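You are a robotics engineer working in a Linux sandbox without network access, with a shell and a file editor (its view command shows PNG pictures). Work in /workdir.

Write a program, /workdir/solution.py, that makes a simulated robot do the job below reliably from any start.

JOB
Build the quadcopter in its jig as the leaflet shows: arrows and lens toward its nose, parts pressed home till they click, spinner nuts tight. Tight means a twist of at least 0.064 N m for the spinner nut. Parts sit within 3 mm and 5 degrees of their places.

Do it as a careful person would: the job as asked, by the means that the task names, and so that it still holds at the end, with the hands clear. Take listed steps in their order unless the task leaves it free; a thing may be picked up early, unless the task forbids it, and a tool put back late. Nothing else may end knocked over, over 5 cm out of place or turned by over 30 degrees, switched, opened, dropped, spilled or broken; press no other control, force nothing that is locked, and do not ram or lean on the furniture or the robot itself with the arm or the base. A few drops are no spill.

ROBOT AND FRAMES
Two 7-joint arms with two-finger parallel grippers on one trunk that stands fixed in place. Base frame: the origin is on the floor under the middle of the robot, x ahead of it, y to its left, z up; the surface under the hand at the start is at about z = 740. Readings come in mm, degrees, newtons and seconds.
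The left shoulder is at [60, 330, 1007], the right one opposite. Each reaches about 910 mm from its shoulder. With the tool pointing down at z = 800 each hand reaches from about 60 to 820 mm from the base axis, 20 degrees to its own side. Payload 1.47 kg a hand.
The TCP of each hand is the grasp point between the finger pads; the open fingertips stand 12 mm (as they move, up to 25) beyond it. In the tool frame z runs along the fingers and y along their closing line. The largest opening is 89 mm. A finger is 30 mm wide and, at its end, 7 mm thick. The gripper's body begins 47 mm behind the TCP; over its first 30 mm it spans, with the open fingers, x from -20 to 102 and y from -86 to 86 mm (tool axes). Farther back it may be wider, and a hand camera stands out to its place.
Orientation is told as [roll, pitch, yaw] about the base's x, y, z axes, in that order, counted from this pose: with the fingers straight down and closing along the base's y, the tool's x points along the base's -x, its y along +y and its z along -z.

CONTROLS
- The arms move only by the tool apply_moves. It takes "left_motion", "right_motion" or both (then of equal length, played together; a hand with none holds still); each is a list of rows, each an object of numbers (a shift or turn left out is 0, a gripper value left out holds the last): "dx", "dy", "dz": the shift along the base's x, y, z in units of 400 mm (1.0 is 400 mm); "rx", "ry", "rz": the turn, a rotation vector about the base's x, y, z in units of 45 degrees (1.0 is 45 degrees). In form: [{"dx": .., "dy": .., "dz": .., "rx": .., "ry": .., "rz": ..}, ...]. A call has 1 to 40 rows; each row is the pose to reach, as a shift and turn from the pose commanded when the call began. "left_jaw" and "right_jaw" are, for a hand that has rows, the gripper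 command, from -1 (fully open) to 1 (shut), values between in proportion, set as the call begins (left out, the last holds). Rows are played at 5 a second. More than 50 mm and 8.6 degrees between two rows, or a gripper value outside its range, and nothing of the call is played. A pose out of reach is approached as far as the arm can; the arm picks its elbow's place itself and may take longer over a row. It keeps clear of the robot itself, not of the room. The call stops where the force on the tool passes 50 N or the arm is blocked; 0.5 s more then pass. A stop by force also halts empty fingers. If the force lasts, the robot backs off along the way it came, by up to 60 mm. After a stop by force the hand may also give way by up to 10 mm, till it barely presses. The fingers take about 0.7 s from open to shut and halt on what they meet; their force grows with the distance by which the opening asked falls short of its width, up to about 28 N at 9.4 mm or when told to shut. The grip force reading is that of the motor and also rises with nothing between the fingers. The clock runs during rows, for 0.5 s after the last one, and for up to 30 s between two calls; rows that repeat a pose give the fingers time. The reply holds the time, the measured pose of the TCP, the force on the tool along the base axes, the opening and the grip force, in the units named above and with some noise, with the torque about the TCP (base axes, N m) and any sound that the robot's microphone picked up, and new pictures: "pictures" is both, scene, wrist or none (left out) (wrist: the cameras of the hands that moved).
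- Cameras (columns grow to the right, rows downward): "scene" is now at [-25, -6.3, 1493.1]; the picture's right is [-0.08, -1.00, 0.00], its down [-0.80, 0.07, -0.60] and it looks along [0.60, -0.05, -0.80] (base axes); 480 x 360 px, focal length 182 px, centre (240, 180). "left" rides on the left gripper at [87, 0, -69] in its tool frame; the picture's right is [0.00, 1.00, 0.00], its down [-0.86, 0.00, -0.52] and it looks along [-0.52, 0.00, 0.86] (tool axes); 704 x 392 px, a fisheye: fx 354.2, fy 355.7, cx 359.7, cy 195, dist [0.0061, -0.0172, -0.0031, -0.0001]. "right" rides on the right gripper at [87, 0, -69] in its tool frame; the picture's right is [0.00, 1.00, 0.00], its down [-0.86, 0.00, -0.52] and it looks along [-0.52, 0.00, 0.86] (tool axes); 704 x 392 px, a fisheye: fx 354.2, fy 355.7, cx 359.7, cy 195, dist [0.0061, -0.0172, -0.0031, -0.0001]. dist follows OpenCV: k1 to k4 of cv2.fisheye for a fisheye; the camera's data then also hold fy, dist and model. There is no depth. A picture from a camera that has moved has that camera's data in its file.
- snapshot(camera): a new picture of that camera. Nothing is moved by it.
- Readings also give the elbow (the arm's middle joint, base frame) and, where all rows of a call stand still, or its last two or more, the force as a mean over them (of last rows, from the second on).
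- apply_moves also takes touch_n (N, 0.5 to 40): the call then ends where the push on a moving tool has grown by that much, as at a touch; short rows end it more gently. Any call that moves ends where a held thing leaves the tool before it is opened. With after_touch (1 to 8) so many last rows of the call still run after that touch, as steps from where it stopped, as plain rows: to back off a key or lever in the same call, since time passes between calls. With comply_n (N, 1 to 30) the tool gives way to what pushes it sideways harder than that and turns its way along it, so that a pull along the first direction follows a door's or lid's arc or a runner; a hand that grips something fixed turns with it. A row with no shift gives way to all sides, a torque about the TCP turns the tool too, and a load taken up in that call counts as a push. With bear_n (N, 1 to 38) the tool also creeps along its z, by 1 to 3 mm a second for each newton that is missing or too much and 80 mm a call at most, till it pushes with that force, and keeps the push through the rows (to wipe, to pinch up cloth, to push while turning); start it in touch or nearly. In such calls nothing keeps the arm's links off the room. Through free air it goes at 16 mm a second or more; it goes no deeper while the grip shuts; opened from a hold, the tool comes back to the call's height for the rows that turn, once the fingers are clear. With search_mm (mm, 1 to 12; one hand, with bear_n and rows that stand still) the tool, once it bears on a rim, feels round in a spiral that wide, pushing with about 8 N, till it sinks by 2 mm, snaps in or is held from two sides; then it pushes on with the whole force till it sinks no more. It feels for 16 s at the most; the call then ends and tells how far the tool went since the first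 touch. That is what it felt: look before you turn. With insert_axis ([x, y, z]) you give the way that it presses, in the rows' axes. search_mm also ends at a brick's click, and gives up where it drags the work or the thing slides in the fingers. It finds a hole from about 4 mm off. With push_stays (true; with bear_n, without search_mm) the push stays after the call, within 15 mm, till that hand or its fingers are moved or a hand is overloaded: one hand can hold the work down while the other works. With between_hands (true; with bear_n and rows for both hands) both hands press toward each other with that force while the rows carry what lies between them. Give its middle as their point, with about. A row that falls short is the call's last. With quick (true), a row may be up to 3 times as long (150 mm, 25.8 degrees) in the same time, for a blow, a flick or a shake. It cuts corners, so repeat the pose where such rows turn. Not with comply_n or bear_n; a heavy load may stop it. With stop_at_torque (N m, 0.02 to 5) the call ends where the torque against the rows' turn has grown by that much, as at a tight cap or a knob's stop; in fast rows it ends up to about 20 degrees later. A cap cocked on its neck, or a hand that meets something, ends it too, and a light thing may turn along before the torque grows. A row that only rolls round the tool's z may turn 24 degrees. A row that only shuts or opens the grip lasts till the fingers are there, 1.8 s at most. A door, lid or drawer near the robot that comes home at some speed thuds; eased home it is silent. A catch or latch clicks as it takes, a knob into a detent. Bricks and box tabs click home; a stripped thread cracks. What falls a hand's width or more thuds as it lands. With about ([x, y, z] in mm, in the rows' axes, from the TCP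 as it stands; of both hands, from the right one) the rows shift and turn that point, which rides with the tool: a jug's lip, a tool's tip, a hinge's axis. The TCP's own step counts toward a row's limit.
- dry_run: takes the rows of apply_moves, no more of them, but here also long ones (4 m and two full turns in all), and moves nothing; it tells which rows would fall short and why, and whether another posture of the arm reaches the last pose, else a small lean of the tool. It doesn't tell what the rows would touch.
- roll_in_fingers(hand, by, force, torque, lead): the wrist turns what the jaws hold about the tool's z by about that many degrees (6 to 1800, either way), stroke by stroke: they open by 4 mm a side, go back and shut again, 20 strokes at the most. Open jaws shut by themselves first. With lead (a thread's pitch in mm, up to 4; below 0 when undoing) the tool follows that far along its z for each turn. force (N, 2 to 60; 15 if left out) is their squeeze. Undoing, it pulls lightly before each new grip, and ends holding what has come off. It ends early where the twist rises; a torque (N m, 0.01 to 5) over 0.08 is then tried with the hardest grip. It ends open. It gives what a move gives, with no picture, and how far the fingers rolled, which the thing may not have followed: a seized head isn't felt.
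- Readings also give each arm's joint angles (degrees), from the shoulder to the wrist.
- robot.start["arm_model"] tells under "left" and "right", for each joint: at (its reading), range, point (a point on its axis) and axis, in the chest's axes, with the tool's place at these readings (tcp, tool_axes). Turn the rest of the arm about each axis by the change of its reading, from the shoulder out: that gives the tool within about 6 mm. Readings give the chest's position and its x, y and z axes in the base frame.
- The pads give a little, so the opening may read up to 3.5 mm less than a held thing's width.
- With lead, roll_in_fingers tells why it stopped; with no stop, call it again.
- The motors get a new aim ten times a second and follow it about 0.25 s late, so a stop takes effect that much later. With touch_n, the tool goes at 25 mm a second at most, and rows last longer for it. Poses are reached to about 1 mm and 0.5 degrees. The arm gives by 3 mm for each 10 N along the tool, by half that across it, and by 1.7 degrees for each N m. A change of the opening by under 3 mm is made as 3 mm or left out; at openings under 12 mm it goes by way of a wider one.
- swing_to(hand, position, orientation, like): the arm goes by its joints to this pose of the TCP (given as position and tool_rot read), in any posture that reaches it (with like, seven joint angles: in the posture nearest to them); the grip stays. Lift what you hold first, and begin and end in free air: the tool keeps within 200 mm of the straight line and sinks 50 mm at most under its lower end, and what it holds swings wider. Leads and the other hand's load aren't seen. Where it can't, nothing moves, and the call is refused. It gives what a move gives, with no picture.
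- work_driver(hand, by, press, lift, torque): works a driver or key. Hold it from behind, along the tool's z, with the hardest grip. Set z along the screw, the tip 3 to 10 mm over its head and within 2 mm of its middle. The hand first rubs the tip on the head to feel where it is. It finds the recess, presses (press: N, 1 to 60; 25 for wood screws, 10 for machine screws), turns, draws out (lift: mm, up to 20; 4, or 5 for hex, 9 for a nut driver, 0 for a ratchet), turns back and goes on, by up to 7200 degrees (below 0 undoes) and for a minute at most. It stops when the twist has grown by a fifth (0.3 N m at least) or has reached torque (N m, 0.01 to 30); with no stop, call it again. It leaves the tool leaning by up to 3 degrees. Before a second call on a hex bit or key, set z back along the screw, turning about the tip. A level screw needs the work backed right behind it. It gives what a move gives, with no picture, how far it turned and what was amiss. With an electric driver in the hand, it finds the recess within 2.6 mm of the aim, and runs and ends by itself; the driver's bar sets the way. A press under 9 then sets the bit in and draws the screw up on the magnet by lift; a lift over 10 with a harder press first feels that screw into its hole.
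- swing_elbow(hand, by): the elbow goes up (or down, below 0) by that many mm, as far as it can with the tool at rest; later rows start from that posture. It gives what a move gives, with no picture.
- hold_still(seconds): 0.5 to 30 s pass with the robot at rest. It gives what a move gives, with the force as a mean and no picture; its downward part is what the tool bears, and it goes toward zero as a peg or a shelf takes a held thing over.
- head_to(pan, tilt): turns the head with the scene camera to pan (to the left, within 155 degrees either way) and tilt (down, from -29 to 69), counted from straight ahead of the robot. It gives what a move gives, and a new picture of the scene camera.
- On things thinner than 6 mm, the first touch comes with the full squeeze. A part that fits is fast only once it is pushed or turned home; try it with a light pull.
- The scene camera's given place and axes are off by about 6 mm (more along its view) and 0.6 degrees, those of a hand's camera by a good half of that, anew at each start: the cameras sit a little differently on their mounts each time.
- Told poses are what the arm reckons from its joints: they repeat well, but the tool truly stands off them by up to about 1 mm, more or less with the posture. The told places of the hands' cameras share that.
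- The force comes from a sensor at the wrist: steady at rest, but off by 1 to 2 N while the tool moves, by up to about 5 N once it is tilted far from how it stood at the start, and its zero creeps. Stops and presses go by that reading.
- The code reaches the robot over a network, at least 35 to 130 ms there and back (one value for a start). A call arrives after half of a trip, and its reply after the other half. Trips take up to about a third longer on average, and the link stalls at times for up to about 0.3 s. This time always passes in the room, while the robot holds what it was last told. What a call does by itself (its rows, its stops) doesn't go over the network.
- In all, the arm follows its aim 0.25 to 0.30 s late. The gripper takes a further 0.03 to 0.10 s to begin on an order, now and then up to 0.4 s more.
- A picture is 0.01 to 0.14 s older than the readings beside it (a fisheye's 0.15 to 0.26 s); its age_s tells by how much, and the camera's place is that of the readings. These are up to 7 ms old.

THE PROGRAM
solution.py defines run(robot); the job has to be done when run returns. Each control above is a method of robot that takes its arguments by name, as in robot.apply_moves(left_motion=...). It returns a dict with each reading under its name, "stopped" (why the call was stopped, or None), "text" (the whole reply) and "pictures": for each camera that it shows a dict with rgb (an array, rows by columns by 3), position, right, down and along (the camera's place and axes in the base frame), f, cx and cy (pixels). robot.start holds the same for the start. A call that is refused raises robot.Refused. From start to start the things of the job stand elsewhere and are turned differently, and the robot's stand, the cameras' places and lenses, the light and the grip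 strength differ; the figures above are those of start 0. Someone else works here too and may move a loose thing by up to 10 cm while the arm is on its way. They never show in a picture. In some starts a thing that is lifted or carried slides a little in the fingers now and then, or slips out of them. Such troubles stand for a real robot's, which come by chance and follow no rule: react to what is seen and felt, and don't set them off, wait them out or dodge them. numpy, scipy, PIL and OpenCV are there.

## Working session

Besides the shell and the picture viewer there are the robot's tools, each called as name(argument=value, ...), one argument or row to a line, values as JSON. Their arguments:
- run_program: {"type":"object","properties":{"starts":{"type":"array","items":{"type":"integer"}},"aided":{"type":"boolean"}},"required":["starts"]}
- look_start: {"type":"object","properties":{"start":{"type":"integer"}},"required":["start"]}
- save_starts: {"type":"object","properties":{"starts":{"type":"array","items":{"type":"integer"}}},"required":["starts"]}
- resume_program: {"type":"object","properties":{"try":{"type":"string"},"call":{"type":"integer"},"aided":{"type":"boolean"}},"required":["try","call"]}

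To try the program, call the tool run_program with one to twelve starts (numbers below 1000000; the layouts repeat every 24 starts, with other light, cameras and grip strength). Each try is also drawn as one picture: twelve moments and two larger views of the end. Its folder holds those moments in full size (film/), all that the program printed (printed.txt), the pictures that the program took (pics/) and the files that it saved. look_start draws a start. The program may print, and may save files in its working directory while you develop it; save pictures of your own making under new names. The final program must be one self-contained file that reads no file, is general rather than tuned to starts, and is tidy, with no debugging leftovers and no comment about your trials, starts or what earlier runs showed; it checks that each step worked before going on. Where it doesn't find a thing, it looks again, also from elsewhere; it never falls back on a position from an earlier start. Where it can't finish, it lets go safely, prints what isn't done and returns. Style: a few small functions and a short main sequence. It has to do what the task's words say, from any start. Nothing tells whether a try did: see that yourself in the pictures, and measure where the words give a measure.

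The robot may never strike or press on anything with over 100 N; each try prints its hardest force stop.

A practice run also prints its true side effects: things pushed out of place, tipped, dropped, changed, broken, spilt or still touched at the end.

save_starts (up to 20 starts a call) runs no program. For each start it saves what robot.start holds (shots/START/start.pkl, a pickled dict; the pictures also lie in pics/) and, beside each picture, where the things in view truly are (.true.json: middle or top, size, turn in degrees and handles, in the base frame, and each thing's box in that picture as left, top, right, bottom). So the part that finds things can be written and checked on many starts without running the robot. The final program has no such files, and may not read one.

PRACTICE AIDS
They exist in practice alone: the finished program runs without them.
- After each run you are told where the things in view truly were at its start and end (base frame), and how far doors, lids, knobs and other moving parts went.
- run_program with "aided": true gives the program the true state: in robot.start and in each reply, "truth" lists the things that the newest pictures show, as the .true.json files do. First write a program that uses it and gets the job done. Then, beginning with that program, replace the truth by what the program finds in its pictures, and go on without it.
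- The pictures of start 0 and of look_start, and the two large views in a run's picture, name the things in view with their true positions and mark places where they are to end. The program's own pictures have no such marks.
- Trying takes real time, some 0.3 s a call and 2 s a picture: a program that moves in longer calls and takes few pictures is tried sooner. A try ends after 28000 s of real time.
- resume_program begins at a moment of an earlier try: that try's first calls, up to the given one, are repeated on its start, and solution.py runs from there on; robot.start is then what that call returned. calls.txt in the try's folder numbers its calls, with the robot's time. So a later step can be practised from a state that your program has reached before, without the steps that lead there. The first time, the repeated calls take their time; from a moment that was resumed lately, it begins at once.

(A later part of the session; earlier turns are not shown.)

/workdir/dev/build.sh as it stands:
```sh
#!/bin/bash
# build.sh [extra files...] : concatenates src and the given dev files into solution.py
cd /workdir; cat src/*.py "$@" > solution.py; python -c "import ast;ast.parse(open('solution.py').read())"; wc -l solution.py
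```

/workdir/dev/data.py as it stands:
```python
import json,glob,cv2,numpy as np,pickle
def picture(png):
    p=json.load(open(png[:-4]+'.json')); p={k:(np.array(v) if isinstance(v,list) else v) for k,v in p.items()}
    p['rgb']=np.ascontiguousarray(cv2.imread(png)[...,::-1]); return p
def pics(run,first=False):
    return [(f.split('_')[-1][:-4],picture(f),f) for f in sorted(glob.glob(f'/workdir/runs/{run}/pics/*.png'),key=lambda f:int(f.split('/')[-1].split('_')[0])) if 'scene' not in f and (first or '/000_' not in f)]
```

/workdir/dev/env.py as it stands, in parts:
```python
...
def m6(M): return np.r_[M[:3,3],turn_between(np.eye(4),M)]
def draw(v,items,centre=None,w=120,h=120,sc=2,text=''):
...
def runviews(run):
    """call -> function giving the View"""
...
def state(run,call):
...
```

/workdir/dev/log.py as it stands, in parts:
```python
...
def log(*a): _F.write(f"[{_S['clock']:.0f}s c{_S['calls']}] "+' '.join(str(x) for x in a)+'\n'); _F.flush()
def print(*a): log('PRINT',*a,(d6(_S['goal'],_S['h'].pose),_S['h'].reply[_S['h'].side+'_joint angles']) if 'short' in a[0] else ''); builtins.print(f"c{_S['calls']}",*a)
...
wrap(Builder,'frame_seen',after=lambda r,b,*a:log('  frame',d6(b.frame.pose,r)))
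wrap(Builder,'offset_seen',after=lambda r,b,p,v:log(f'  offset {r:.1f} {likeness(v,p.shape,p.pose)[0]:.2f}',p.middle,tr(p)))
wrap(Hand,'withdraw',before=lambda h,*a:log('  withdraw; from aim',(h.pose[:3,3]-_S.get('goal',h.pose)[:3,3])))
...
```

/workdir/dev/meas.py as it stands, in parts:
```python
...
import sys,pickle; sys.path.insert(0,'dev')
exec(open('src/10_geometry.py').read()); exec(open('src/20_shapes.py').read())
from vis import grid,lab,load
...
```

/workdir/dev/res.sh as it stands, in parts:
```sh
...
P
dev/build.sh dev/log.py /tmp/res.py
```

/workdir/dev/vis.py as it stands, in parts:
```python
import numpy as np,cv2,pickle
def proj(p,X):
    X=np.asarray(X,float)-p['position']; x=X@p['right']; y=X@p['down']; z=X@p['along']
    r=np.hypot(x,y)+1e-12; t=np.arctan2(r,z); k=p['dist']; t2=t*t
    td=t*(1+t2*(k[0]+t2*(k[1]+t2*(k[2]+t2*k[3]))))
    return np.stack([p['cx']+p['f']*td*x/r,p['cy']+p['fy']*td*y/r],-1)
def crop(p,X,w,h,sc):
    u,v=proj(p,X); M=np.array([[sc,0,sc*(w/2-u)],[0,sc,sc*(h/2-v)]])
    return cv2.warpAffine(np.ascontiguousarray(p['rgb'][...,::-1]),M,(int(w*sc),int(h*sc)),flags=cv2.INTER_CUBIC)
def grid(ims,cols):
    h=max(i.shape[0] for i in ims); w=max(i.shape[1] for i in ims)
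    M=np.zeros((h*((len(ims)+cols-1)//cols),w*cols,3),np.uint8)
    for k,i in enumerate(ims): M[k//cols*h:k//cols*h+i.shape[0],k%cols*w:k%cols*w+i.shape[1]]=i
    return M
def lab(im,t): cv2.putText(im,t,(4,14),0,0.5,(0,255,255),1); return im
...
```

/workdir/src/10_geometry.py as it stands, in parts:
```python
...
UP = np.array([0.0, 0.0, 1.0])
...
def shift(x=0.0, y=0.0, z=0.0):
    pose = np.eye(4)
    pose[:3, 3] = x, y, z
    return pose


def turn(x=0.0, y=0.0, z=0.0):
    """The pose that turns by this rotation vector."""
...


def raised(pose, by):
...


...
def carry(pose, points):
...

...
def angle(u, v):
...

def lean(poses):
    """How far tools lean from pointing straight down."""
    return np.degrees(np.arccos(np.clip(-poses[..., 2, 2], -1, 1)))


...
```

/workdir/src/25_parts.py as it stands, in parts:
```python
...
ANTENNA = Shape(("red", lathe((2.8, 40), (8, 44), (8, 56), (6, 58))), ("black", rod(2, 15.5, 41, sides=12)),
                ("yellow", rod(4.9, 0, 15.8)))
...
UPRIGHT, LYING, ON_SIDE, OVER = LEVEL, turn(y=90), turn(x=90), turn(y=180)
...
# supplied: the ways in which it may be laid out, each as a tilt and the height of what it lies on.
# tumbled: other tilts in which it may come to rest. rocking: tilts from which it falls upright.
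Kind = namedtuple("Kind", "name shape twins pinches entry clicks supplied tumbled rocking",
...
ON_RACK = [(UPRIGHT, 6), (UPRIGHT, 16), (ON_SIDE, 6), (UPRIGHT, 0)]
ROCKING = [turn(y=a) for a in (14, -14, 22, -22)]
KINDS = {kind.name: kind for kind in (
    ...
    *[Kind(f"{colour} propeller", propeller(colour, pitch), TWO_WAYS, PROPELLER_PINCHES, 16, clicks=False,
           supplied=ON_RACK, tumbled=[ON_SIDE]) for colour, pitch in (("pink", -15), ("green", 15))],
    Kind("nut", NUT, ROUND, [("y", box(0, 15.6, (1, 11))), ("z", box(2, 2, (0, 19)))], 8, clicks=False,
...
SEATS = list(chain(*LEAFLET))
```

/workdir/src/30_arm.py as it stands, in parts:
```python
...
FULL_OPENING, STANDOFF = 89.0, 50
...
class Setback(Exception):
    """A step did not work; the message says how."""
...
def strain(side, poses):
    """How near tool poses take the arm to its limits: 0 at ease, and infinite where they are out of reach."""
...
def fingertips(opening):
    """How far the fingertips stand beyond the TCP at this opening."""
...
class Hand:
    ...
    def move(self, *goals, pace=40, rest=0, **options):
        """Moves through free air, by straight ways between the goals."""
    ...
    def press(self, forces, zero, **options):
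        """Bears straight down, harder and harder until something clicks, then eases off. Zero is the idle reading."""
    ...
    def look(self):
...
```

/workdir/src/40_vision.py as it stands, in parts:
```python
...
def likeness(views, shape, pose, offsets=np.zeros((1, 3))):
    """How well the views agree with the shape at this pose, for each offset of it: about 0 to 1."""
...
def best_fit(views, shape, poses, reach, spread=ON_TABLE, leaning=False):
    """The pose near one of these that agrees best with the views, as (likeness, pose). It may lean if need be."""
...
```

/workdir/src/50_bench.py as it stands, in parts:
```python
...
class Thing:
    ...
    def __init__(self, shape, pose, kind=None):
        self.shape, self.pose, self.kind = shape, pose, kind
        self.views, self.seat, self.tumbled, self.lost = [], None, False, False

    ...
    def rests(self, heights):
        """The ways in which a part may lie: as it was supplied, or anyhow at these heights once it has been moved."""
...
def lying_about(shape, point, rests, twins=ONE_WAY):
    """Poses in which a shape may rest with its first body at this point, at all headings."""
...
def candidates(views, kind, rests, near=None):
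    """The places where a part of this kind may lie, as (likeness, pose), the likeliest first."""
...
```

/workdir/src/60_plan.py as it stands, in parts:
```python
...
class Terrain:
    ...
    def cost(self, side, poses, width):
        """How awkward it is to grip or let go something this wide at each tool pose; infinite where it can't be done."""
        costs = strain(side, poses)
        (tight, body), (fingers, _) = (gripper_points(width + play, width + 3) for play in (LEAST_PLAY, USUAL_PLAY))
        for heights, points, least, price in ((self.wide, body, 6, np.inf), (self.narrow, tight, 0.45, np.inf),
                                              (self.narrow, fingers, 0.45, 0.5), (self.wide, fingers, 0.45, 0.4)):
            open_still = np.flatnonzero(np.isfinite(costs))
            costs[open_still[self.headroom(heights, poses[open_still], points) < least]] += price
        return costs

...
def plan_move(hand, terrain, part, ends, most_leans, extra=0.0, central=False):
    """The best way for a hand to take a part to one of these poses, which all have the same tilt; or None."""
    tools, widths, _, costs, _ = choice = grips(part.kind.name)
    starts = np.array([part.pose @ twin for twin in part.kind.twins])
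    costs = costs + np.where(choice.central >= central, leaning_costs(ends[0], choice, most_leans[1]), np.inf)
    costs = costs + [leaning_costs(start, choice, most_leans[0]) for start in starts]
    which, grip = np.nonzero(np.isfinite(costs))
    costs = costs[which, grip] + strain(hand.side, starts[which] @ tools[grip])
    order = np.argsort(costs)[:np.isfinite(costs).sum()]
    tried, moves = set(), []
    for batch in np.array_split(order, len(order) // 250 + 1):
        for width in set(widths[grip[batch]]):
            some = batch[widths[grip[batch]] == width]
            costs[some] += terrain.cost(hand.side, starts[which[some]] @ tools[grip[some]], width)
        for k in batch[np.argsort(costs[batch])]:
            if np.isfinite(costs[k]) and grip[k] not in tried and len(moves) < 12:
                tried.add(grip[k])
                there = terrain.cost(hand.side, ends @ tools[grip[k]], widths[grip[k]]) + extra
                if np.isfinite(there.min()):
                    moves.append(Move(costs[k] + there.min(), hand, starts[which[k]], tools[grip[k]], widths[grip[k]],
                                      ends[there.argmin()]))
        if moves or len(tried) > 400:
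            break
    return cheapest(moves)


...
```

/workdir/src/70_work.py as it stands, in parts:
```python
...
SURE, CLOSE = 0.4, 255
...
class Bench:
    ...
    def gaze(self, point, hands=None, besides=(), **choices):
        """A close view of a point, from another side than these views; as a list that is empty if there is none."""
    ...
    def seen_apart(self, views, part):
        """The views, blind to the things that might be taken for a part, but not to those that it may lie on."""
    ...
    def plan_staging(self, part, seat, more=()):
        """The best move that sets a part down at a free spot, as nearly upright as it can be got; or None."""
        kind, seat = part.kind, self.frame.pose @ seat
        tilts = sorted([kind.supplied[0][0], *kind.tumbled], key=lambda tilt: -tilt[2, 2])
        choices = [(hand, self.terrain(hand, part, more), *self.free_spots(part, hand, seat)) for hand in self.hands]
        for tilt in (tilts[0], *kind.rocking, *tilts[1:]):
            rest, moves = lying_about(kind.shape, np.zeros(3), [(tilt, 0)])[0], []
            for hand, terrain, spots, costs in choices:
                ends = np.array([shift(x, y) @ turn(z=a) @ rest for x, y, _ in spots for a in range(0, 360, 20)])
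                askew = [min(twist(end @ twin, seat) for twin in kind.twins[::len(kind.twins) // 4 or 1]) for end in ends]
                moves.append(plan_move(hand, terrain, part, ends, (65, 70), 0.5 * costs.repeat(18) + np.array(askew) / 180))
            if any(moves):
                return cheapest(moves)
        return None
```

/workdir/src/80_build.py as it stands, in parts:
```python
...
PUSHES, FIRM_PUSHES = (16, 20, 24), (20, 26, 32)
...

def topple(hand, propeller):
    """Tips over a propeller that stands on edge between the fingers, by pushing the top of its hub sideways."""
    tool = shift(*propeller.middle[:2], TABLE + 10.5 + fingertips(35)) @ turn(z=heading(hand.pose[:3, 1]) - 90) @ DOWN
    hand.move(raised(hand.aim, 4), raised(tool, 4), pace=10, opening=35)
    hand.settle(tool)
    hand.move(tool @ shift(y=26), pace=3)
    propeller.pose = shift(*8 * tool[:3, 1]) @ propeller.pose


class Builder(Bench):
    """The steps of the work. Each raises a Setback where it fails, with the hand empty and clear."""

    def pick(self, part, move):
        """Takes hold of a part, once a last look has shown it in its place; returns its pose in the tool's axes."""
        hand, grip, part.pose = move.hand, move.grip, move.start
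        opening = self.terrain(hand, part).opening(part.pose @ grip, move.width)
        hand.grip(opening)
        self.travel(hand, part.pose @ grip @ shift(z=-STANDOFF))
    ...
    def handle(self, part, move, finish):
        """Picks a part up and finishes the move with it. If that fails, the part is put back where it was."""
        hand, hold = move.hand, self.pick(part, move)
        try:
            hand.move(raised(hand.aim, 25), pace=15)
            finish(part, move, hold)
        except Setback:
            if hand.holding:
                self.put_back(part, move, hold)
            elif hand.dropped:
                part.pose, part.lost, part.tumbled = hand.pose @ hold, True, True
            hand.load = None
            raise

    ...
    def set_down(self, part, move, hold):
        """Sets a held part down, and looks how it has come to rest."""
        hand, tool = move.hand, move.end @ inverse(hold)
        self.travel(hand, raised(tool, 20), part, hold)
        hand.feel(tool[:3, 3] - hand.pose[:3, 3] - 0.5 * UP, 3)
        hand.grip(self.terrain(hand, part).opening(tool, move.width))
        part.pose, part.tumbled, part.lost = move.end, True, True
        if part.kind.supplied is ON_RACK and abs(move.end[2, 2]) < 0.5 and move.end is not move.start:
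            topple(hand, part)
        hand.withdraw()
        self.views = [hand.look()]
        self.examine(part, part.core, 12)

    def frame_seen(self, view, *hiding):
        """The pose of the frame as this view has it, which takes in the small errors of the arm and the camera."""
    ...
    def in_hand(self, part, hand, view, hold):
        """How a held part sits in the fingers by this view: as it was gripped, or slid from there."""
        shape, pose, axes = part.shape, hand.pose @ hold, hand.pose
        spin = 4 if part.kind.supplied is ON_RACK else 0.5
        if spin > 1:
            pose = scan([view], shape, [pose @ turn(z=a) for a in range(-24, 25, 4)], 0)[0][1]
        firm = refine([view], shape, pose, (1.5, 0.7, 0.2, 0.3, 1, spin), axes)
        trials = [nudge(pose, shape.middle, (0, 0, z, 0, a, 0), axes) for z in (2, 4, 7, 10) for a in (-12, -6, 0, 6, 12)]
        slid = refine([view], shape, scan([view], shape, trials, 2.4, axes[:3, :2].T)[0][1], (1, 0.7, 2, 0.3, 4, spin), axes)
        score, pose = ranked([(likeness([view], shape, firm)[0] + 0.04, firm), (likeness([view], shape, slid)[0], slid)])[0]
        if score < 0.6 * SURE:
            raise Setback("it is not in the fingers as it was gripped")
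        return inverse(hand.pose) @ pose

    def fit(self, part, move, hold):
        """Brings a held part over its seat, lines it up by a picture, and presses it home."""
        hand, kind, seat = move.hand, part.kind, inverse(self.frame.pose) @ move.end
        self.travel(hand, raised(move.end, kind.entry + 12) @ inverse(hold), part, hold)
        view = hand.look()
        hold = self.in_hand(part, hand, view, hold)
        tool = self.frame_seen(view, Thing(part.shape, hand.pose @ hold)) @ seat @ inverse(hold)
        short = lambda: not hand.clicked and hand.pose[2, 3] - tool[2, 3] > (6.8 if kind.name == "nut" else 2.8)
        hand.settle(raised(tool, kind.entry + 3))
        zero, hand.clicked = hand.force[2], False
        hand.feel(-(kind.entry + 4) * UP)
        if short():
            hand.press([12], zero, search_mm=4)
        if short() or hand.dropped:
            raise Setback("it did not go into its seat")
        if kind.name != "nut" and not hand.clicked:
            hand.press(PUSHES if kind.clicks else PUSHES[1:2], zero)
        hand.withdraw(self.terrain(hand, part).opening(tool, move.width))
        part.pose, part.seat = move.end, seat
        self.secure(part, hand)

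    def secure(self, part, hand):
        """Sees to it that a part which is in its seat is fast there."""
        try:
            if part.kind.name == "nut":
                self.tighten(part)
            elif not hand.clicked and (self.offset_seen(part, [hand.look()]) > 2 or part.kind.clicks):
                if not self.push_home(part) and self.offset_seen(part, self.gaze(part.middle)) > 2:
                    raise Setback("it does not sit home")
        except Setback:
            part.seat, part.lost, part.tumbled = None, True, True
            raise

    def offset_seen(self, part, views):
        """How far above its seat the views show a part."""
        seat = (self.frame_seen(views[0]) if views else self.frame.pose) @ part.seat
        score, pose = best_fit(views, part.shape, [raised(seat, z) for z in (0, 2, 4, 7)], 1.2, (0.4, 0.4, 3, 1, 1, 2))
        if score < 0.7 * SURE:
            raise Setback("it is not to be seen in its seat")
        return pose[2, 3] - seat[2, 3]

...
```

```bash
cd /workdir; python - <<'E'
import re
def sub(f,a,b,n=1):
    s=open(f).read(); assert s.count(a)>=1,(f,a); open(f,'w').write(s.replace(a,b))
P='src/25_parts.py'
sub(P,"# tumbled: other tilts in which it may come to rest. rocking: tilts from which it falls upright.","# tumbled: other tilts in which it may come to rest. rocking: tilts and heights from which it falls upright.")
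sub(P,"ROCKING = [turn(y=a) for a in (14, -14, 22, -22)]","ROCKING = [(turn(y=a), 0) for a in (14, -14, 22, -22)]\nTOPPLING = [(turn(x=a), z) for z, a in product((3, 6), (45, -45))]")
sub(P,"supplied=ON_RACK, tumbled=[ON_SIDE]) for","supplied=ON_RACK, tumbled=[ON_SIDE], rocking=TOPPLING) for")
W='src/70_work.py'
sub(W,"""        tilts = sorted([kind.supplied[0][0], *kind.tumbled], key=lambda tilt: -tilt[2, 2])
""","""        rests = sorted(product([kind.supplied[0][0], *kind.tumbled], [0]), key=lambda rest: -rest[0][2, 2])
""")
sub(W,"""        for tilt in (tilts[0], *kind.rocking, *tilts[1:]):
            rest, moves = lying_about(kind.shape, np.zeros(3), [(tilt, 0)])[0], []""","""        for way in (rests[0], *kind.rocking, *rests[1:]):
            rest, moves = lying_about(kind.shape, np.zeros(3), [way])[0], []""")
B='src/80_build.py'
s=open(B).read()
s=s[:s.index("def topple")]+s[s.index("class Builder"):]
open(B,'w').write(s)
sub(B,"""        if part.kind.supplied is ON_RACK and abs(move.end[2, 2]) < 0.5 and move.end is not move.start:
            topple(hand, part)
""","")
sub(B,"""        hand, hold = move.hand, self.pick(part, move)
        try:
            hand.move(raised(hand.aim, 25), pace=15)
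            finish(part, move, hold)
        except Setback:""","""        part.attempts.append(move)
        hand, hold = move.hand, self.pick(part, move)
        try:
            hand.move(raised(hand.aim, 25), pace=15)
            finish(part, move, hold)
            part.attempts.pop()
        except Setback:""")
sub(B,"""        if score < 0.6 * SURE:
            raise""","""        if score < 0.6 * SURE or (pose is slid and shape is ANTENNA):
            raise""")
sub(B,"""        if short() or hand.dropped:
            raise Setback("it did not go into its seat")
        if kind.name != "nut" and not hand.clicked:
            hand.press(PUSHES if kind.clicks else PUSHES[1:2], zero)
""","""        if not (short() or hand.clicked or kind.name == "nut"):
            hand.press(PUSHES if kind.clicks else PUSHES[1:2], zero)
        if short() or hand.dropped or (not hand.clicked and hand.pose[2, 3] < tool[2, 3] - 6):
            raise Setback("it did not go into its seat")
""")
sub('src/50_bench.py',"self.views, self.seat, self.tumbled, self.lost = [], None, False, False","self.views, self.attempts, self.seat, self.tumbled, self.lost = [], [], None, False, False")
L='src/60_plan.py'
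sub(L,"        costs = strain(side, poses)\n","        costs = strain(side, poses) + 0.3 * strain(side, poses @ shift(z=-STANDOFF))\n")
sub(L,"""    costs = costs[which, grip] + strain(hand.side, starts[which] @ tools[grip])
""","""    costs = costs[which, grip] + strain(hand.side, starts[which] @ tools[grip])
    for failed in [move for move in part.attempts if move.hand is hand]:
        costs += 0.4 * alike(starts[which] @ tools[grip], failed.start @ failed.grip)
""")
sub('src/10_geometry.py',"def lean(poses):",'''def alike(poses, pose):
    """Which of the poses are turned within some 20 degrees of this one."""
    return (poses[:, :3, :3] * pose[:3, :3]).sum((1, 2)) > 2.88


def lean(poses):''')
E
cat > /tmp/a.py <<'E'
exec(open('dev/env.py').read())
def show(m):
    if not m: print(None); return
    print(m.hand.side,f'lean {lean(m.start@m.grip):.0f}>{lean(m.end@m.grip):.0f} w{m.width:.0f} cost{m.cost:.1f} end',m.end[:3,3],f'tilt{angle(m.end[:3,2],UP):.0f} tip',carry(m.grip,fingertips(m.width)*UP))
b=state('033_start2',125)
for p in b.parts:
    if p.kind.name in('motor','nut') and p.seat is None: print(p.middle,end=''); show(b.plan_staging(p,SEATS[2][1]))
for c in (584,610,640):
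    b=state('033_start0',c)
    p=[p for p in b.parts if 'prop' in p.kind.name and abs(p.pose[2,2])<.5][0]
    t=time.time(); show(b.plan_staging(p,SEATS[12][1])); print(time.time()-t)
E
python /tmp/a.py
```

```text
[ 804.76 -517.59  751.9 ]right lean 20>20 w24 cost1.8 end [ 472.22 -167.39  751.9 ] tilt90 tip [ 4.7   0.   11.21]
[ 753.28 -390.58  751.9 ]right lean 0>68 w24 cost3.3 end [ 467.6  -175.85  744.38] tilt22 tip [-3.   0.  17.5]
[ 403.86 -262.45  751.9 ]right lean 20>68 w24 cost4.0 end [ 449.17 -155.28  744.38] tilt22 tip [-3.   0.  17.5]
[ 541.89 -372.45  747.8 ]right lean 10>66 w16 cost3.5 end [ 470.24 -341.37  741.89] tilt14 tip [-3.88  0.   16.49]
[ 718.91 -450.81  747.8 ]right lean 10>66 w16 cost4.1 end [ 470.24 -341.37  741.89] tilt14 tip [-3.88  0.   16.49]
[ 885.15 -414.85  747.8 ]right lean 30>30 w16 cost4.1 end [ 471.   -174.34  747.8 ] tilt90 tip [-0.77  0.    0.67]
[ 813.91 -365.58  747.8 ]right lean 20>20 w16 cost2.9 end [ 471.   -174.34  747.8 ] tilt90 tip [ 2.05  0.   12.07]
right lean 0>45 w4 cost4.0 end [412.79   0.49 747.6 ] tilt45 tip [36. -2.  4.]
0.5949447154998779
left lean 0>45 w8 cost3.1 end [388.18  -2.17 747.6 ] tilt45 tip [0. 0. 4.]
0.19698023796081543
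left lean 0>45 w8 cost3.2 end [388.18  -2.17 747.6 ] tilt45 tip [0. 0. 4.]
0.1860189437866211
```

```bash
cd /workdir; python - <<'E'
def sub(f,a,b,n=1):
    s=open(f).read(); assert s.count(a)>=1,(f,a); open(f,'w').write(s.replace(a,b))
B='src/80_build.py'
sub(B,"""        if short() or hand.dropped or (not hand.clicked and hand.pose[2, 3] < tool[2, 3] - 6):
            raise Setback("it did not go into its seat")
""","""        if short() or (hand.dropped and not hand.clicked):
            raise Setback("it did not go into its seat")
        if not hand.clicked and hand.pose[2, 3] < tool[2, 3] - 6:
            self.offset_seen(part, seat, [hand.look()])
""")
sub(B,"self.offset_seen(part, [hand.look()]) > 2","self.offset_seen(part, part.seat, [hand.look()]) > 2")
sub(B,"self.offset_seen(part, self.gaze(part.middle))","self.offset_seen(part, part.seat, self.gaze(part.middle))")
sub(B,'''    def offset_seen(self, part, views):
        """How far above its seat the views show a part."""
        seat = (self.frame_seen(views[0]) if views else self.frame.pose) @ part.seat''','''    def offset_seen(self, part, seat, views):
        """How far above its seat the views show a part."""
        seat = (self.frame_seen(views[0]) if views else self.frame.pose) @ seat''')
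sub('dev/log.py',"after=lambda r,b,p,v:log(f'  offset","after=lambda r,b,p,s,v:log(f'  offset")
E
cat > dev/sub.py <<'E'
def sub(f,a,b):
    import glob
    f=glob.glob(f'/workdir/src/{f}*')[0] if f[0].isdigit() else f
    s=open(f).read(); assert s.count(a)>=1,(f,a); open(f,'w').write(s.replace(a,b))
E
dev/build.sh dev/log.py
```

```text
1677 solution.py
```

run_program(
  starts=[0,3],
  aided=true,
)

```text
start 0: the program ran to its end; ended at 3101 s after 1726 calls; force stops 0; side effects: none; picture: runs/034_start0/film.png
truly, at the start (base frame, mm): green propeller middle [517.0, -252.0, 750.0], turned -115.0 degrees; pink propeller middle [714.0, -222.0, 753.0], turned -64.0 degrees; green propeller middle [579.0, -229.0, 750.0], turned -105.0 degrees; pink propeller middle [644.0, -223.0, 750.0], turned -101.0 degrees; speed controller middle [437.0, -31.0, 744.0], turned -105.0 degrees; brushless motor middle [891.0, -339.0, 752.0], turned 12.0 degrees; spinner nut middle [523.0, -365.0, 748.0], turned -16.0 degrees; brushless motor middle [463.0, -156.0, 752.0], turned 15.0 degrees; spinner nut middle [368.0, -271.0, 748.0], turned 131.0 degrees; brushless motor middle [693.0, -411.0, 752.0], turned 0.0 degrees; spinner nut middle [716.0, -329.0, 748.0], turned -146.0 degrees; brushless motor middle [833.0, -324.0, 752.0], turned 7.0 degrees; spinner nut middle [472.0, -100.0, 748.0], turned 7.0 degrees; flight controller middle [743.0, 12.0, 744.0], turned -14.0 degrees; nose camera middle [380.0, 184.0, 750.0], turned 96.0 degrees; radio receiver middle [544.0, 201.0, 749.0], turned -25.0 degrees
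truly, at the end (base frame, mm): green propeller middle [549.0, 45.0, 792.0], turned -140.0 degrees; pink propeller middle [550.0, -103.0, 792.0], turned -40.0 degrees; green propeller middle [682.0, -104.0, 792.0], turned 42.0 degrees; pink propeller middle [682.0, 45.0, 792.0], turned 137.0 degrees; speed controller middle [615.0, -29.0, 775.0], turned -90.0 degrees; brushless motor middle [681.0, 44.0, 786.0], turned 139.0 degrees; spinner nut middle [523.0, -365.0, 748.0], turned -16.0 degrees; brushless motor middle [549.0, -104.0, 786.0], turned 85.0 degrees; spinner nut middle [368.0, -271.0, 748.0], turned 131.0 degrees; brushless motor middle [549.0, 44.0, 786.0], turned -150.0 degrees; spinner nut middle [716.0, -329.0, 748.0], turned -146.0 degrees; brushless motor middle [681.0, -104.0, 786.0], turned 164.0 degrees; spinner nut middle [549.0, -104.0, 807.0], turned 115.0 degrees; flight controller middle [615.0, -30.0, 783.0], turned -90.0 degrees; nose camera middle [561.0, -30.0, 779.0], turned -90.0 degrees; top deck middle [626.0, -30.0, 799.0], turned -90.0 degrees
c261 Trying the motor again: it does not lie where it was expected.
c1104 Trying the nut again: the left arm was stopped: stopped in row 3 (left hand): the held thing left the tool; the commanded pose is now the measured one.
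c1126 Trying the nut again: it does not lie where it was expected.
c1210 Trying the nut again: the nut was not found.
c1281 Trying the nut again: no way to grip it was found.
c1301 Trying the nut again: no way to grip it was found.
c1386 Trying the nut again: the nut was not found.
c1466 Trying the nut again: the nut was not found.
c1540 Trying the nut again: the nut was not found.
c1616 Trying the nut again: the nut was not found.
c1714 Trying the nut again: no way to grip it was found.
c1723 Trying the nut again: no way to grip it was found.
c1723 Stopped: the nut could not be fitted.
c1728 Not fitted: 4 x nut.

start 3: the program ran to its end; ended at 945 s after 469 calls; force stops 0; side effects: none; picture: runs/034_start3/film.png
truly, at the start (base frame, mm): green propeller middle [527.0, -84.0, 753.0], turned -98.0 degrees; pink propeller middle [623.0, -85.0, 750.0], turned -94.0 degrees; green propeller middle [557.0, -64.0, 750.0], turned -122.0 degrees; pink propeller middle [678.0, -82.0, 753.0], turned -70.0 degrees; speed controller middle [443.0, 207.0, 744.0], turned 8.0 degrees; brushless motor middle [403.0, 118.0, 752.0], turned 103.0 degrees; spinner nut middle [720.0, -303.0, 748.0], turned 75.0 degrees; brushless motor middle [602.0, -364.0, 752.0], turned 145.0 degrees; spinner nut middle [704.0, -185.0, 748.0], turned -12.0 degrees; brushless motor middle [421.0, -148.0, 752.0], turned 39.0 degrees; spinner nut middle [464.0, -318.0, 748.0], turned -50.0 degrees; brushless motor middle [565.0, -253.0, 752.0], turned 150.0 degrees; spinner nut middle [727.0, 134.0, 748.0], turned 107.0 degrees; flight controller middle [809.0, 381.0, 744.0], turned -157.0 degrees; nose camera middle [682.0, 317.0, 750.0], turned -112.0 degrees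; radio receiver middle [634.0, 409.0, 749.0], turned -75.0 degrees
truly, at the end (base frame, mm): green propeller middle [527.0, -84.0, 753.0], turned -98.0 degrees; pink propeller middle [623.0, -85.0, 750.0], turned -94.0 degrees; green propeller middle [557.0, -64.0, 750.0], turned -122.0 degrees; speed controller middle [614.0, 121.0, 775.0], turned -90.0 degrees; brushless motor middle [549.0, 194.0, 786.0], turned 104.0 degrees; brushless motor middle [681.0, 194.0, 786.0], turned 150.0 degrees; brushless motor middle [549.0, 46.0, 786.0], turned -172.0 degrees; spinner nut middle [464.0, -318.0, 748.0], turned -50.0 degrees; brushless motor middle [681.0, 46.0, 786.0], turned 70.0 degrees; spinner nut middle [434.0, 337.0, 748.0], turned 18.0 degrees; flight controller middle [504.0, 171.0, 744.0], turned -97.0 degrees; nose camera middle [682.0, 317.0, 750.0], turned -112.0 degrees; top deck middle [566.0, 290.0, 755.0], turned -90.0 degrees; drone battery middle [410.0, 139.0, 751.0], turned -90.0 degrees; navigation puck middle [558.0, -179.0, 748.0], turned 72.0 degrees; video antenna middle [406.0, 12.0, 747.0], turned 154.0 degrees
c369 Trying the flight controller again: it slipped out of the fingers.
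c379 Trying the flight controller again: it has shifted.
c398 Trying the flight controller again: no way to grip it was found.
c412 Trying the flight controller again: it has shifted.
c421 Trying the flight controller again: it has shifted.
c421 Trying the flight controller again: no way to grip it was found.
c436 Trying the flight controller again: it has shifted.
c436 Trying the flight controller again: no way to grip it was found.
c453 Trying the flight controller again: it does not lie where it was expected.
c466 Trying the flight controller again: it has shifted.
c466 Stopped: the flight controller could not be fitted.
c471 Not fitted: 1 x flight controller, 1 x receiver, 1 x camera, 1 x deck, 1 x puck, 1 x antenna, 1 x battery, 2 x pink propeller, 2 x green propeller, 4 x nut.
```

```bash
cd /workdir; cat > dev/l <<'E'
#!/bin/bash
/workdir/dev/lg "$@" | grep -v "\] frame \[\|withdraw\|close True\|INSTALL\|feel False.*w[0-9.]*$xx" 
E
sed -i 's/\\|feel False.*w\[0-9.\]\*\$xx//' dev/l; chmod +x dev/l; cat dev/l; dev/l 034_start0 600 1130 170 | grep -v sight | tail -n 75; tail -1 runs/034_start0/log.txt
```

```text
#!/bin/bash
/workdir/dev/lg "$@" | grep -v "\] frame \[\|withdraw\|close True\|INSTALL" 
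c796] offset 0.2 0.76 [680.4 -104.6 792.5] truth[680 -105 792] yaw41.0 tilt180
c796] move set_down pink propeller@[642.9 -223.4 750.2] tilt0 right lean 0>0 w13 cost1.5 end [390 0 740.2] tilt0 tip [24 0 1]
c805] feel False [648.5 -200.7 771.9] F[0.4 -0.7 -0.5] w22.9
c813] feel True [409.3 -16.2 773.1] F[0.3 -0.4 -0.2] w1.3
c821] examine True pink propeller@[393.5 3.7 746.6] tilt90 0.72 truth[394 4 747] yaw143.0 tilt91
c821] move set_down pink propeller@[393.5 3.7 746.6] tilt90 left lean 0>45 w8 cost3.1 end [408.2 57.8 747.6] tilt45 tip [0 0 4]
c829] feel False [393.1 3.5 771.5] F[0 0.4 -0.6] w17.7
c836] feel False [398.9 45.1 767.4] F[-2.7 0.7 -3 ] w8.1
c841] examine True pink propeller@[412.9 63.7 746.6] tilt90 0.70 truth[414 64 747] yaw140.0 tilt89
c841] move set_down pink propeller@[412.9 63.7 746.6] tilt90 left lean 0>45 w8 cost3.1 end [411.8 82.2 747.6] tilt45 tip [0 0 4]
c849] feel False [413.3 64.3 770.6] F[0.1 0.3 -0.9] w17.7
c856] feel False [421.7 93.8 768.4] F[1.8 1.1 1.2] w8.1
c861] examine True pink propeller@[407.3 77.8 746.6] tilt90 0.69 truth[408 78 747] yaw141.0 tilt91
c861] move set_down pink propeller@[407.3 77.8 746.6] tilt90 left lean 0>45 w8 cost3.2 end [408.2 77.8 747.6] tilt45 tip [0 0 4]
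c869] feel False [407.4 78.2 771.8] F[0.2 0.3 -0.9] w17.7
c876] feel False [398.4 66.2 768 ] F[-2.6 0.5 -3.2] w8.1
c881] examine True pink propeller@[411.1 81.5 746.6] tilt90 0.71 truth[412 82 747] yaw144.0 tilt91
c881] move set_down pink propeller@[411.1 81.5 746.6] tilt90 left lean 0>45 w8 cost3.2 end [411.8 82.2 747.6] tilt45 tip [0 0 4]
c889] feel False [411.5 82.1 771.7] F[0.2 0.5 -0.7] w17.7
c896] feel False [422 93.4 768.7] F[2 0.8 1.4] w8.1
c901] examine True pink propeller@[406.3 76.2 746.6] tilt90 0.71 truth[407 77 747] yaw143.0 tilt89
c901] move set_down pink propeller@[406.3 76.2 746.6] tilt90 left lean 0>45 w8 cost3.2 end [411.8 82.2 747.6] tilt45 tip [0 0 4]
c909] feel False [406.1 76.4 772.3] F[0 0.3 -0.5] w17.7
c916] feel False [421.4 94.3 768.3] F[1.9 1.2 1 ] w8.1
c921] examine True pink propeller@[405.5 75.5 746.6] tilt90 0.70 truth[406 76 747] yaw143.0 tilt89
c921] move set_down pink propeller@[405.5 75.5 746.6] tilt90 left lean 0>45 w8 cost3.2 end [411.8 82.2 747.6] tilt45 tip [0 0 4]
c926] feel False [405.9 75.8 771.1] F[0.2 0.3 -0.7] w17.7
c933] feel False [421 93.2 767 ] F[1.8 1.1 1.3] w8.1
c938] examine True pink propeller@[405.1 76.1 746.6] tilt90 0.71 truth[406 76 747] yaw137.0 tilt91
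c938] move set_down pink propeller@[405.1 76.1 746.6] tilt90 left lean 0>45 w8 cost3.2 end [411.8 82.2 747.6] tilt45 tip [0 0 4]
c945] feel False [405.5 75.6 771.2] F[-0.1 0.3 -0.6] w17.7
c952] feel False [422.2 93.1 767.3] F[1.7 1 1.4] w8.1
c957] examine True pink propeller@[406.5 76.8 746.6] tilt90 0.70 truth[407 77 747] yaw140.0 tilt91
c957] move set_down pink propeller@[406.5 76.8 746.6] tilt90 left lean 0>45 w8 cost3.2 end [408.2 77.8 747.6] tilt45 tip [0 0 4]
c963] feel False [406.9 77.6 771.7] F[0 0.3 -0.8] w17.7
c970] feel False [399 65.9 767.6] F[-2.7 0.9 -2.9] w8.1
c975] examine True pink propeller@[411.6 82.4 746.6] tilt90 0.70 truth[412 83 747] yaw140.0 tilt89
c975] move set_down pink propeller@[411.6 82.4 746.6] tilt90 left lean 0>45 w8 cost3.2 end [411.8 82.2 747.6] tilt45 tip [0 0 4]
c980] feel False [411.4 82.7 771.6] F[0 0.3 -0.8] w17.7
c987] feel False [421.8 93.6 768.4] F[1.8 1.2 1.2] w8.1
c992] examine True pink propeller@[413 84.3 744.2] tilt0 0.73 truth[413 84 744] yaw138.0 tilt180
c992] move fit pink propeller@[413 84.3 744.2] tilt0 left lean 0>0 w13 cost1.2 end [680.5 43.4 788.5] tilt0 tip [-5 0 1]
c1000] feel False [409.4 87.6 766.3] F[-0.2 0.5 -0.5] w22.4
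c1008] in hand [-0.2 -0.4 -0.1 0 -0.3 -0.1] 0.74 [681.4 43.7 821.2] truth[682 43 822] yaw138.0 tilt179
c1013] feel True [676.1 46 829.7] F[-0.2 0.5 -0.1] w12.7
c1014] STOP left it sank and bears again, or is held from two sides; the comm [676.9 49.1 813.6] [-0.7 -0.2 0 ] 12.7
c1015] press ([12], np.float64(-0.7)) {'search_mm': 4} False (11, np.float64(0.0)) [677 49 813.6] F[-0.5 0.5 2 ] w12.7
c1017] press ((20,), np.float64(-0.7)) {} False (19, np.float64(19.8)) [675.3 49.2 813.4] F[0.5 0.3 2.5] w12.7
c1020] offset 0.6 0.71 [680.5 43.4 792.5] truth[680 45 792] yaw138.0 tilt180
c1020] move fit green propeller@[517.1 -252.7 750.2] tilt0 right lean 5>5 w13 cost1.9 end [548.5 43.5 788.7] tilt0 tip [-11.2 0 2 ]
c1029] feel False [512.9 -260.1 773.4] F[0.5 -0.2 0.2] w22.9
c1037] in hand [-0.5 -0.1 -0.1 0 -0.3 1.2] 0.73 [547.8 43.1 821 ] truth[548 44 821] yaw-140.0 tilt0
c1042] feel True [543.5 37.1 831.4] F[0.5 -0.2 1.1] w12.7
c1043] STOP right it sank and bears again, or is held from two sides; the comm [543.2 37.2 815.2] [0.3 -0.1 1.3] 12.7
c1044] press ([12], np.float64(0.2)) {'search_mm': 4} False (12, np.float64(1.3)) [543.2 37.4 815.2] F[0.6 0.1 0.7] w12.7
c1046] press ((20,), np.float64(0.2)) {} False (20, np.float64(19.3)) [541.4 36.7 815.1] F[2.3 0.5 2.4] w12.7
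c1049] offset -0.0 0.76 [548.5 43.5 792.7] truth[548 43 792] yaw-139.0 tilt0
c1049] move set_down nut@[470.9 -100.5 747.8] tilt90 right lean 10>66 w16 cost3.4 end [429.8 -118.6 741.9] tilt14 tip [-3.9 0 16.5]
c1056] feel False [482.5 -98.2 768.2] F[0.4 0.3 0.2] w26.0
c1063] feel False [427.3 -104.7 766.8] F[0.7 0.2 1.2] w15.6
c1070] examine True nut@[429.4 -118.1 749.5] tilt0 0.42 truth[430 -119 750] yaw100.0 tilt0
c1070] move fit nut@[429.4 -118.1 749.5] tilt0 left lean 0>0 w16 cost0.6 end [548.4 -104.5 796.7] tilt0 tip [0 0 1]
c1080] feel False [426.8 -120.2 766.6] F[0.1 0.6 -0.6] w26.0
c1085] in hand [-0.8 0.4 2 0 3.9 0 ] 0.52 [546.5 -105 824 ] truth[550 -105 826] yaw98.0 tilt0
c1089] feel True [548.9 -103.8 826.3] F[0 0.3 -0.1] w15.1
c1102] screw from [548.7 -103.6 828.7] F[0.1 0.4 -0.7] w22.4 lean 0.0
c1103] STOP left the grip shut on nothing [549.8 -104.4 839.9] [0.5 0.3 0.2] 0.0
c1103] screw False [549.8 -104.4 839.9] F[0.5 0.3 0.2] w0.0 [-0.08, 0.01, 0.01] : 710.0 strokes: 5 stopped: th
c1104] STOP left the held thing left the tool; the commanded pose is now the [550.2 -104.6 865.1] [0.1 0.9 -0.7] 0.0
c1104] PRINT Trying the nut again: the left arm was stopped: stopped in row 3 (left hand): the held thing left the tool; the commanded pose is now the measured one 
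c1114] examine False ('nut', array([579.4, -9.2, 747.8])) 0.17 truth[549 -104 807] yaw115.0 tilt0
c1118] examine False ('nut', array([672.7, -127.4, 747.8])) 0.17 truth[549 -104 807] yaw115.0 tilt0
c1118] examine True nut@[548.9 -103.9 813.1] tilt65 0.56 truth[549 -104 807] yaw115.0 tilt0
c1118] move fit nut@[548.9 -103.9 813.1] tilt65 left lean 50>15 w16 cost2.9 end [548.4 -104.5 796.7] tilt0 tip [1 0 2.1]
c1126] PRINT Trying the nut again: it does not lie where it was expected 
[3101s c1728] END real 2075 cpu 371 pics 363
```

```bash
cd /workdir; dev/l 034_start3 345 470 170
```

```text
c352] feel False [426.7 191.5 768 ] F[-0.5 0.8 -1.2] w40.1
c357] examine True flight controller@[430.1 199.7 744.2] tilt0 0.87 truth[430 199 744] yaw-110.0 tilt0
c357] move fit flight controller@[430.1 199.7 744.2] tilt0 left lean 5>5 w40 cost1.4 end [614.8 120.4 778.5] tilt0 tip [0.2 0 2 ]
c360] sight [0.1 -0.2 0 0 0 0 ] 0.98 flight controller@[430.2 199.5 744.2] tilt0 truth[430 199 744] yaw-110.0 tilt0
c365] feel False [432.2 198.8 766 ] F[-0.7 0.5 -0.8] w49.6
c368] swing_to 0 [532 159 853] [20 14 -1 119 1 47 7] [20 28 0 93 2 60 17] [176 288 1278]
c369] STOP left the held thing left the tool; the commanded pose is now the [532.4 159.3 853.3] [2.1 0.5 1 ] 29.2
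c369] PRINT Trying the flight controller again: it slipped out of the fingers 
c375] examine True flight controller@[523.6 169 765.9] tilt90 0.64 truth[504 171 744] yaw-97.0 tilt0
c375] move set_down flight controller@[523.6 169 765.9] tilt90 left lean 0>0 w40 cost2.0 end [432 203.5 759.9] tilt90 tip [9 0 -4]
c379] sight [-3.9 0.4 0 -89.9 -4.4 2.4] 0.50 flight controller@[519.6 169.6 765.9] tilt90 truth[504 171 744] yaw-97.0 tilt0
c379] PRINT Trying the flight controller again: it has shifted 
c379] move set_down battery@[486 108.6 750.9] tilt0 left lean 5>5 w28 cost1.1 end [410 140 740] tilt0 tip [-0.8 0 2 ]
c385] sight [0.3 0.2 0 0 0 -0.2] 0.94 battery@[486.3 108.7 750.9] tilt0 truth[486 108 751] yaw-63.0 tilt0
c387] feel False [487.4 109.3 767 ] F[-0.6 1.1 -1.1] w38.1
c393] feel True [411.1 139.6 766.8] F[-0.5 0.6 -0.4] w27.9
c398] examine True battery@[410.1 140.1 750.9] tilt0 0.89 
c398] PRINT Trying the flight controller again: no way to grip it was found 
c404] examine True flight controller@[523 162.9 765.8] tilt90 0.63 truth[504 171 744] yaw-97.0 tilt0
c404] move set_down flight controller@[523 162.9 765.8] tilt90 right lean 0>0 w40 cost2.4 end [392 -103.5 759.9] tilt90 tip [9 0 -4]
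c412] sight [-3.3 5.1 0 89.8 5.6 1.3] 0.47 flight controller@[519.7 168.1 765.8] tilt90 truth[504 171 744] yaw-97.0 tilt0
c412] PRINT Trying the flight controller again: it has shifted 
c412] move set_down flight controller@[519.7 168.1 765.8] tilt90 left lean 10>10 w40 cost2.4 end [407.4 236.9 759.9] tilt90 tip [0 -8 -2.5]
c421] sight [0.8 0.5 0 89.4 10.4 3.6] 0.44 flight controller@[520.4 168.9 765.8] tilt90 truth[504 171 744] yaw-97.0 tilt0
c421] PRINT Trying the flight controller again: it has shifted 
c421] PRINT Trying the flight controller again: no way to grip it was found 
c428] examine True flight controller@[520.9 169.4 759.8] tilt90 0.58 truth[504 171 744] yaw-97.0 tilt0
c428] move set_down flight controller@[520.9 169.4 759.8] tilt90 right lean 0>0 w40 cost2.7 end [392 -103.5 759.9] tilt90 tip [7 0 -1]
c436] sight [-4.3 2.6 0 -89.7 -7.9 -2 ] 0.50 flight controller@[516.7 171.8 759.9] tilt90 truth[504 171 744] yaw-97.0 tilt0
c436] PRINT Trying the flight controller again: it has shifted 
c436] PRINT Trying the flight controller again: no way to grip it was found 
c446] examine True flight controller@[521.6 169.1 749.5] tilt94 0.57 truth[504 171 744] yaw-97.0 tilt0
c446] move set_down flight controller@[521.6 169.1 749.5] tilt94 right lean 16>20 w40 cost3.1 end [394 -100 759.9] tilt90 tip [1.7 0 -0.7]
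c453] PRINT Trying the flight controller again: it does not lie where it was expected 
c462] examine True flight controller@[522.6 164.5 765.9] tilt90 0.65 truth[504 171 744] yaw-97.0 tilt0
c462] move set_down flight controller@[522.6 164.5 765.9] tilt90 left lean 10>10 w40 cost2.9 end [409.3 243.9 759.9] tilt90 tip [7.5 0 -5.4]
c466] sight [-2.3 4.7 0 -179.6 -12.7 0 ] 0.48 flight controller@[520.3 169.4 765.9] tilt90 truth[504 171 744] yaw-97.0 tilt0
c466] PRINT Trying the flight controller again: it has shifted 
c466] PRINT Stopped: the flight controller could not be fitted 
```

```bash
cd /workdir; grep -n "roll_in" dev/x*.py | cut -c1-220; grep -l "roll_in" runs/*/calls.txt; for f in $(grep -l "roll_in" runs/*/calls.txt | head -3); do d=$(dirname $f); grep -i -h -A3 "roll" $d/printed.txt $d/log.txt 2>/dev/null | cut -c1-330 | head -24; done
```

```text
dev/x2.py:6:            r=robot.roll_in_fingers(hand='right',by=360,force=15,torque=0.07,lead=1.0); h.note(r); show(h,'roll'); truth(h,'nut',np.array((599,-104)))
runs/014_start1/calls.txt
runs/015_start1/calls.txt
runs/034_start0/calls.txt
roll [ 599.1 -104.6  827.2] [ -0.1   0.1 179.7] F [-0.8 -0.5  0.1] M [ 0.09 -0.1   0.01] w 24.4  ['fingers rolled: 360.0', 'strokes: 4'] 475.4
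   truth spinner nut [599.0, -104.0, 808.0] 62.0 0
roll [ 599.5 -104.2  826.9] [ -0.2   0.1 179.9] F [-0.8 -0.6  0.1] M [ 0.1  -0.1   0.01] w 24.4  ['fingers rolled: 360.0', 'strokes: 4'] 502.3
   truth spinner nut [599.0, -104.0, 807.0] 64.0 0
roll [ 598.8 -104.4  825.6] [ -0.4  -0.3 179.5] F [-1.2 -0.5  0.1] M [ 0.09 -0.18  0.  ] w 24.1  ['fingers rolled: 360.0', 'strokes: 4'] 529.4
   truth spinner nut [599.0, -104.0, 807.0] 65.0 0
roll [ 599.4 -104.2  825.6] [  -0.4   -0.2 -175.5] F [-1.2 -0.8 -0.1] M [ 0.13 -0.18  0.01] w 24.1 the twist at the wrist rose to the torque asked for ['fingers rolled: 341.0', 'strokes: 5'] 563.1
   truth spinner nut [599.0, -104.0, 806.0] 71.0 0
roll [ 599.9 -104.1  825.8] [  -0.3   -0.2 -178.1] F [-0.9 -0.9 -0.1] M [ 0.14 -0.13  0.02] w 24.1 the twist at the wrist rose to the torque asked for ['fingers rolled: 2.0', 'strokes: 2'] 573.9
   truth spinner nut [599.0, -104.0, 806.0] 69.0 0
roll [ 599.9 -103.9  825.8] [ -0.2  -0.2 179.2] F [-1.  -1.2  0.3] M [ 0.2  -0.14  0.01] w 24.1 the twist at the wrist rose to the torque asked for ['fingers rolled: 1.0', 'strokes: 2'] 584.9
   truth spinner nut [599.0, -103.0, 806.0] 66.0 0
[150s c65]   examine True speed controller@[435.8 -31.  744.2] tilt0 0.78 truth[437. -31. 744.] yaw-105.0 tilt0
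[172s c72]   examine True flight controller@[741.8  11.1 744.2] tilt0 0.77 truth[743.  12. 744.] yaw-14.0 tilt0
[179s c75]   examine True receiver@[543.2 201.1 749. ] tilt0 0.82 truth[544. 201. 749.] yaw-25.0 tilt0
[179s c75]   examine True deck@[565.6 139.1 755.6] tilt0 0.70 truth[566. 140. 755.] yaw-90.0 tilt0
[179s c75]   examine True antenna@[ 531.6 -157.2  746.9] tilt86 0.75 
--
[640s c314] INSTALL speed controller@[435.8 -31.  744.2] tilt0 seat [ 0.  0. 31.] call 312
[640s c314]  move fit speed controller@[435.8 -31.  744.2] tilt0 left lean 0>0 w40 cost1.2 end [614.4 -30.6 771.6] tilt0 tip [0. 0. 1.]
[654s c322]   sight [-0.2 -0.9  0.   0.   0.  -0.1] 0.92 speed controller@[435.6 -31.9 744.2] tilt0 truth[437. -31. 744.] yaw-105.0 tilt0
[662s c327]   feel False [435.6 -32.  765.2] F[ 0.   0.1 -0.3] w49.7
[664s c328]   close True 39.7 [435.6 -32.  765.5] F[ 0.   0.4 -0.5] w40.0
[670s c334]   in hand [-0.2  0.1 -0.1  0.  -0.5  0.1] 1.02 [613.9 -31.  807.2] truth[615. -31. 807.] yaw-90.0 tilt0
--
[687s c344] INSTALL flight controller@[741.8  11.1 744.2] tilt0 seat [ 0.  0. 39.] call 342
[687s c344]  move set_down flight controller@[741.8  11.1 744.2] tilt0 left lean 10>10 w40 cost2.5 end [410.  -20.  740.2] tilt0 tip [-0.  -4.9  3.1]
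[692s c349]   sight [-0.4  0.6  0.  -0.  -0.  -0. ] 0.92 flight controller@[741.4  11.7 744.2] tilt0 truth[743.  12. 744.] yaw-14.0 tilt0
[698s c351]   feel False [732.6  14.1 767. ] F[ 0.   0.5 -0.6] w49.9
[700s c352]   close True 39.7 [732.5  14.  767. ] F[ 0.   0.3 -0.3] w40.0
[710s c359]   feel True [413.5 -11.5 768.4] F[0.9 0.4 0.3] w40.0
--
[723s c367]   examine True flight controller@[410.9 -19.  744.2] tilt0 0.86 truth[411. -19. 744.] yaw-110.0 tilt0
[723s c367] INSTALL flight controller@[410.9 -19.  744.2] tilt0 seat [ 0.  0. 39.] call 365
[723s c367]  move fit flight controller@[410.9 -19.  744.2] tilt0 left lean 5>5 w40 cost1.3 end [614.4 -30.6 779.6] tilt0 tip [0.2 0.  2. ]
[735s c373]   sight [-0.5  0.   0.   0.   0.  -0.1] 0.80 flight controller@[410.4 -19.  744.2] tilt0 truth[411. -19. 744.] yaw-110.0 tilt0
```

```bash
cd /workdir; cat > /tmp/a.py <<'E'
exec(open('dev/env.py').read())
V=runviews('034_start3')
b=state('034_start3',373)
part=[p for p in b.parts if p.kind.name=='flight controller'][0]
ks=[k for k in sorted(V) if 365<k<382]; print(ks)
vs=[V[k]() for k in ks]
true=shift(504,171,740)@turn(z=-97)
for t in (true,true@turn(z=90),true@turn(z=180),true@turn(z=270)):
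    s,p=best_fit(vs[:3],part.shape,[t],4); print(s,m6(p),[likeness([v],part.shape,p)[0].round(2) for v in vs])
print([likeness([v],part.shape,part.pose)[0].round(2) for v in vs])
part.tumbled=True
for s,p in candidates(b.seen_apart(vs[:1],part),part.kind,part.rests([0]),np.array([532,159,830.]))[:4]: print(s,carry(p,part.shape.middle),p[:3,2])
cv2.imwrite('v/a.png',grid([draw(v,[(part.shape,part.pose)],(510,170,748),130,130,3.5,str(k)) for k,v in zip(ks,vs)],4))
E
rm -f v/a.png; python /tmp/a.py
```

```text
[371, 373, 375, 379]
0.6160284241053566 [503.84 171.28 740.    -0.     0.   -96.64] [0.49, 0.59, 0.66, 0.58]
0.6624055091180977 [503.84 171.3  740.    -0.     0.    -6.62] [0.53, 0.65, 0.7, 0.61]
0.6179511902736862 [503.85 171.3  740.     0.     0.    83.36] [0.51, 0.63, 0.64, 0.6]
0.8298052187747644 [503.84 171.29 740.     0.     0.   173.41] [0.51, 0.81, 0.91, 0.83]
[0.55, 0.69, 0.64, 0.23]
0.63761019760974 [522.3  169.14 759.85] [ 1.    0.04 -0.  ]
```

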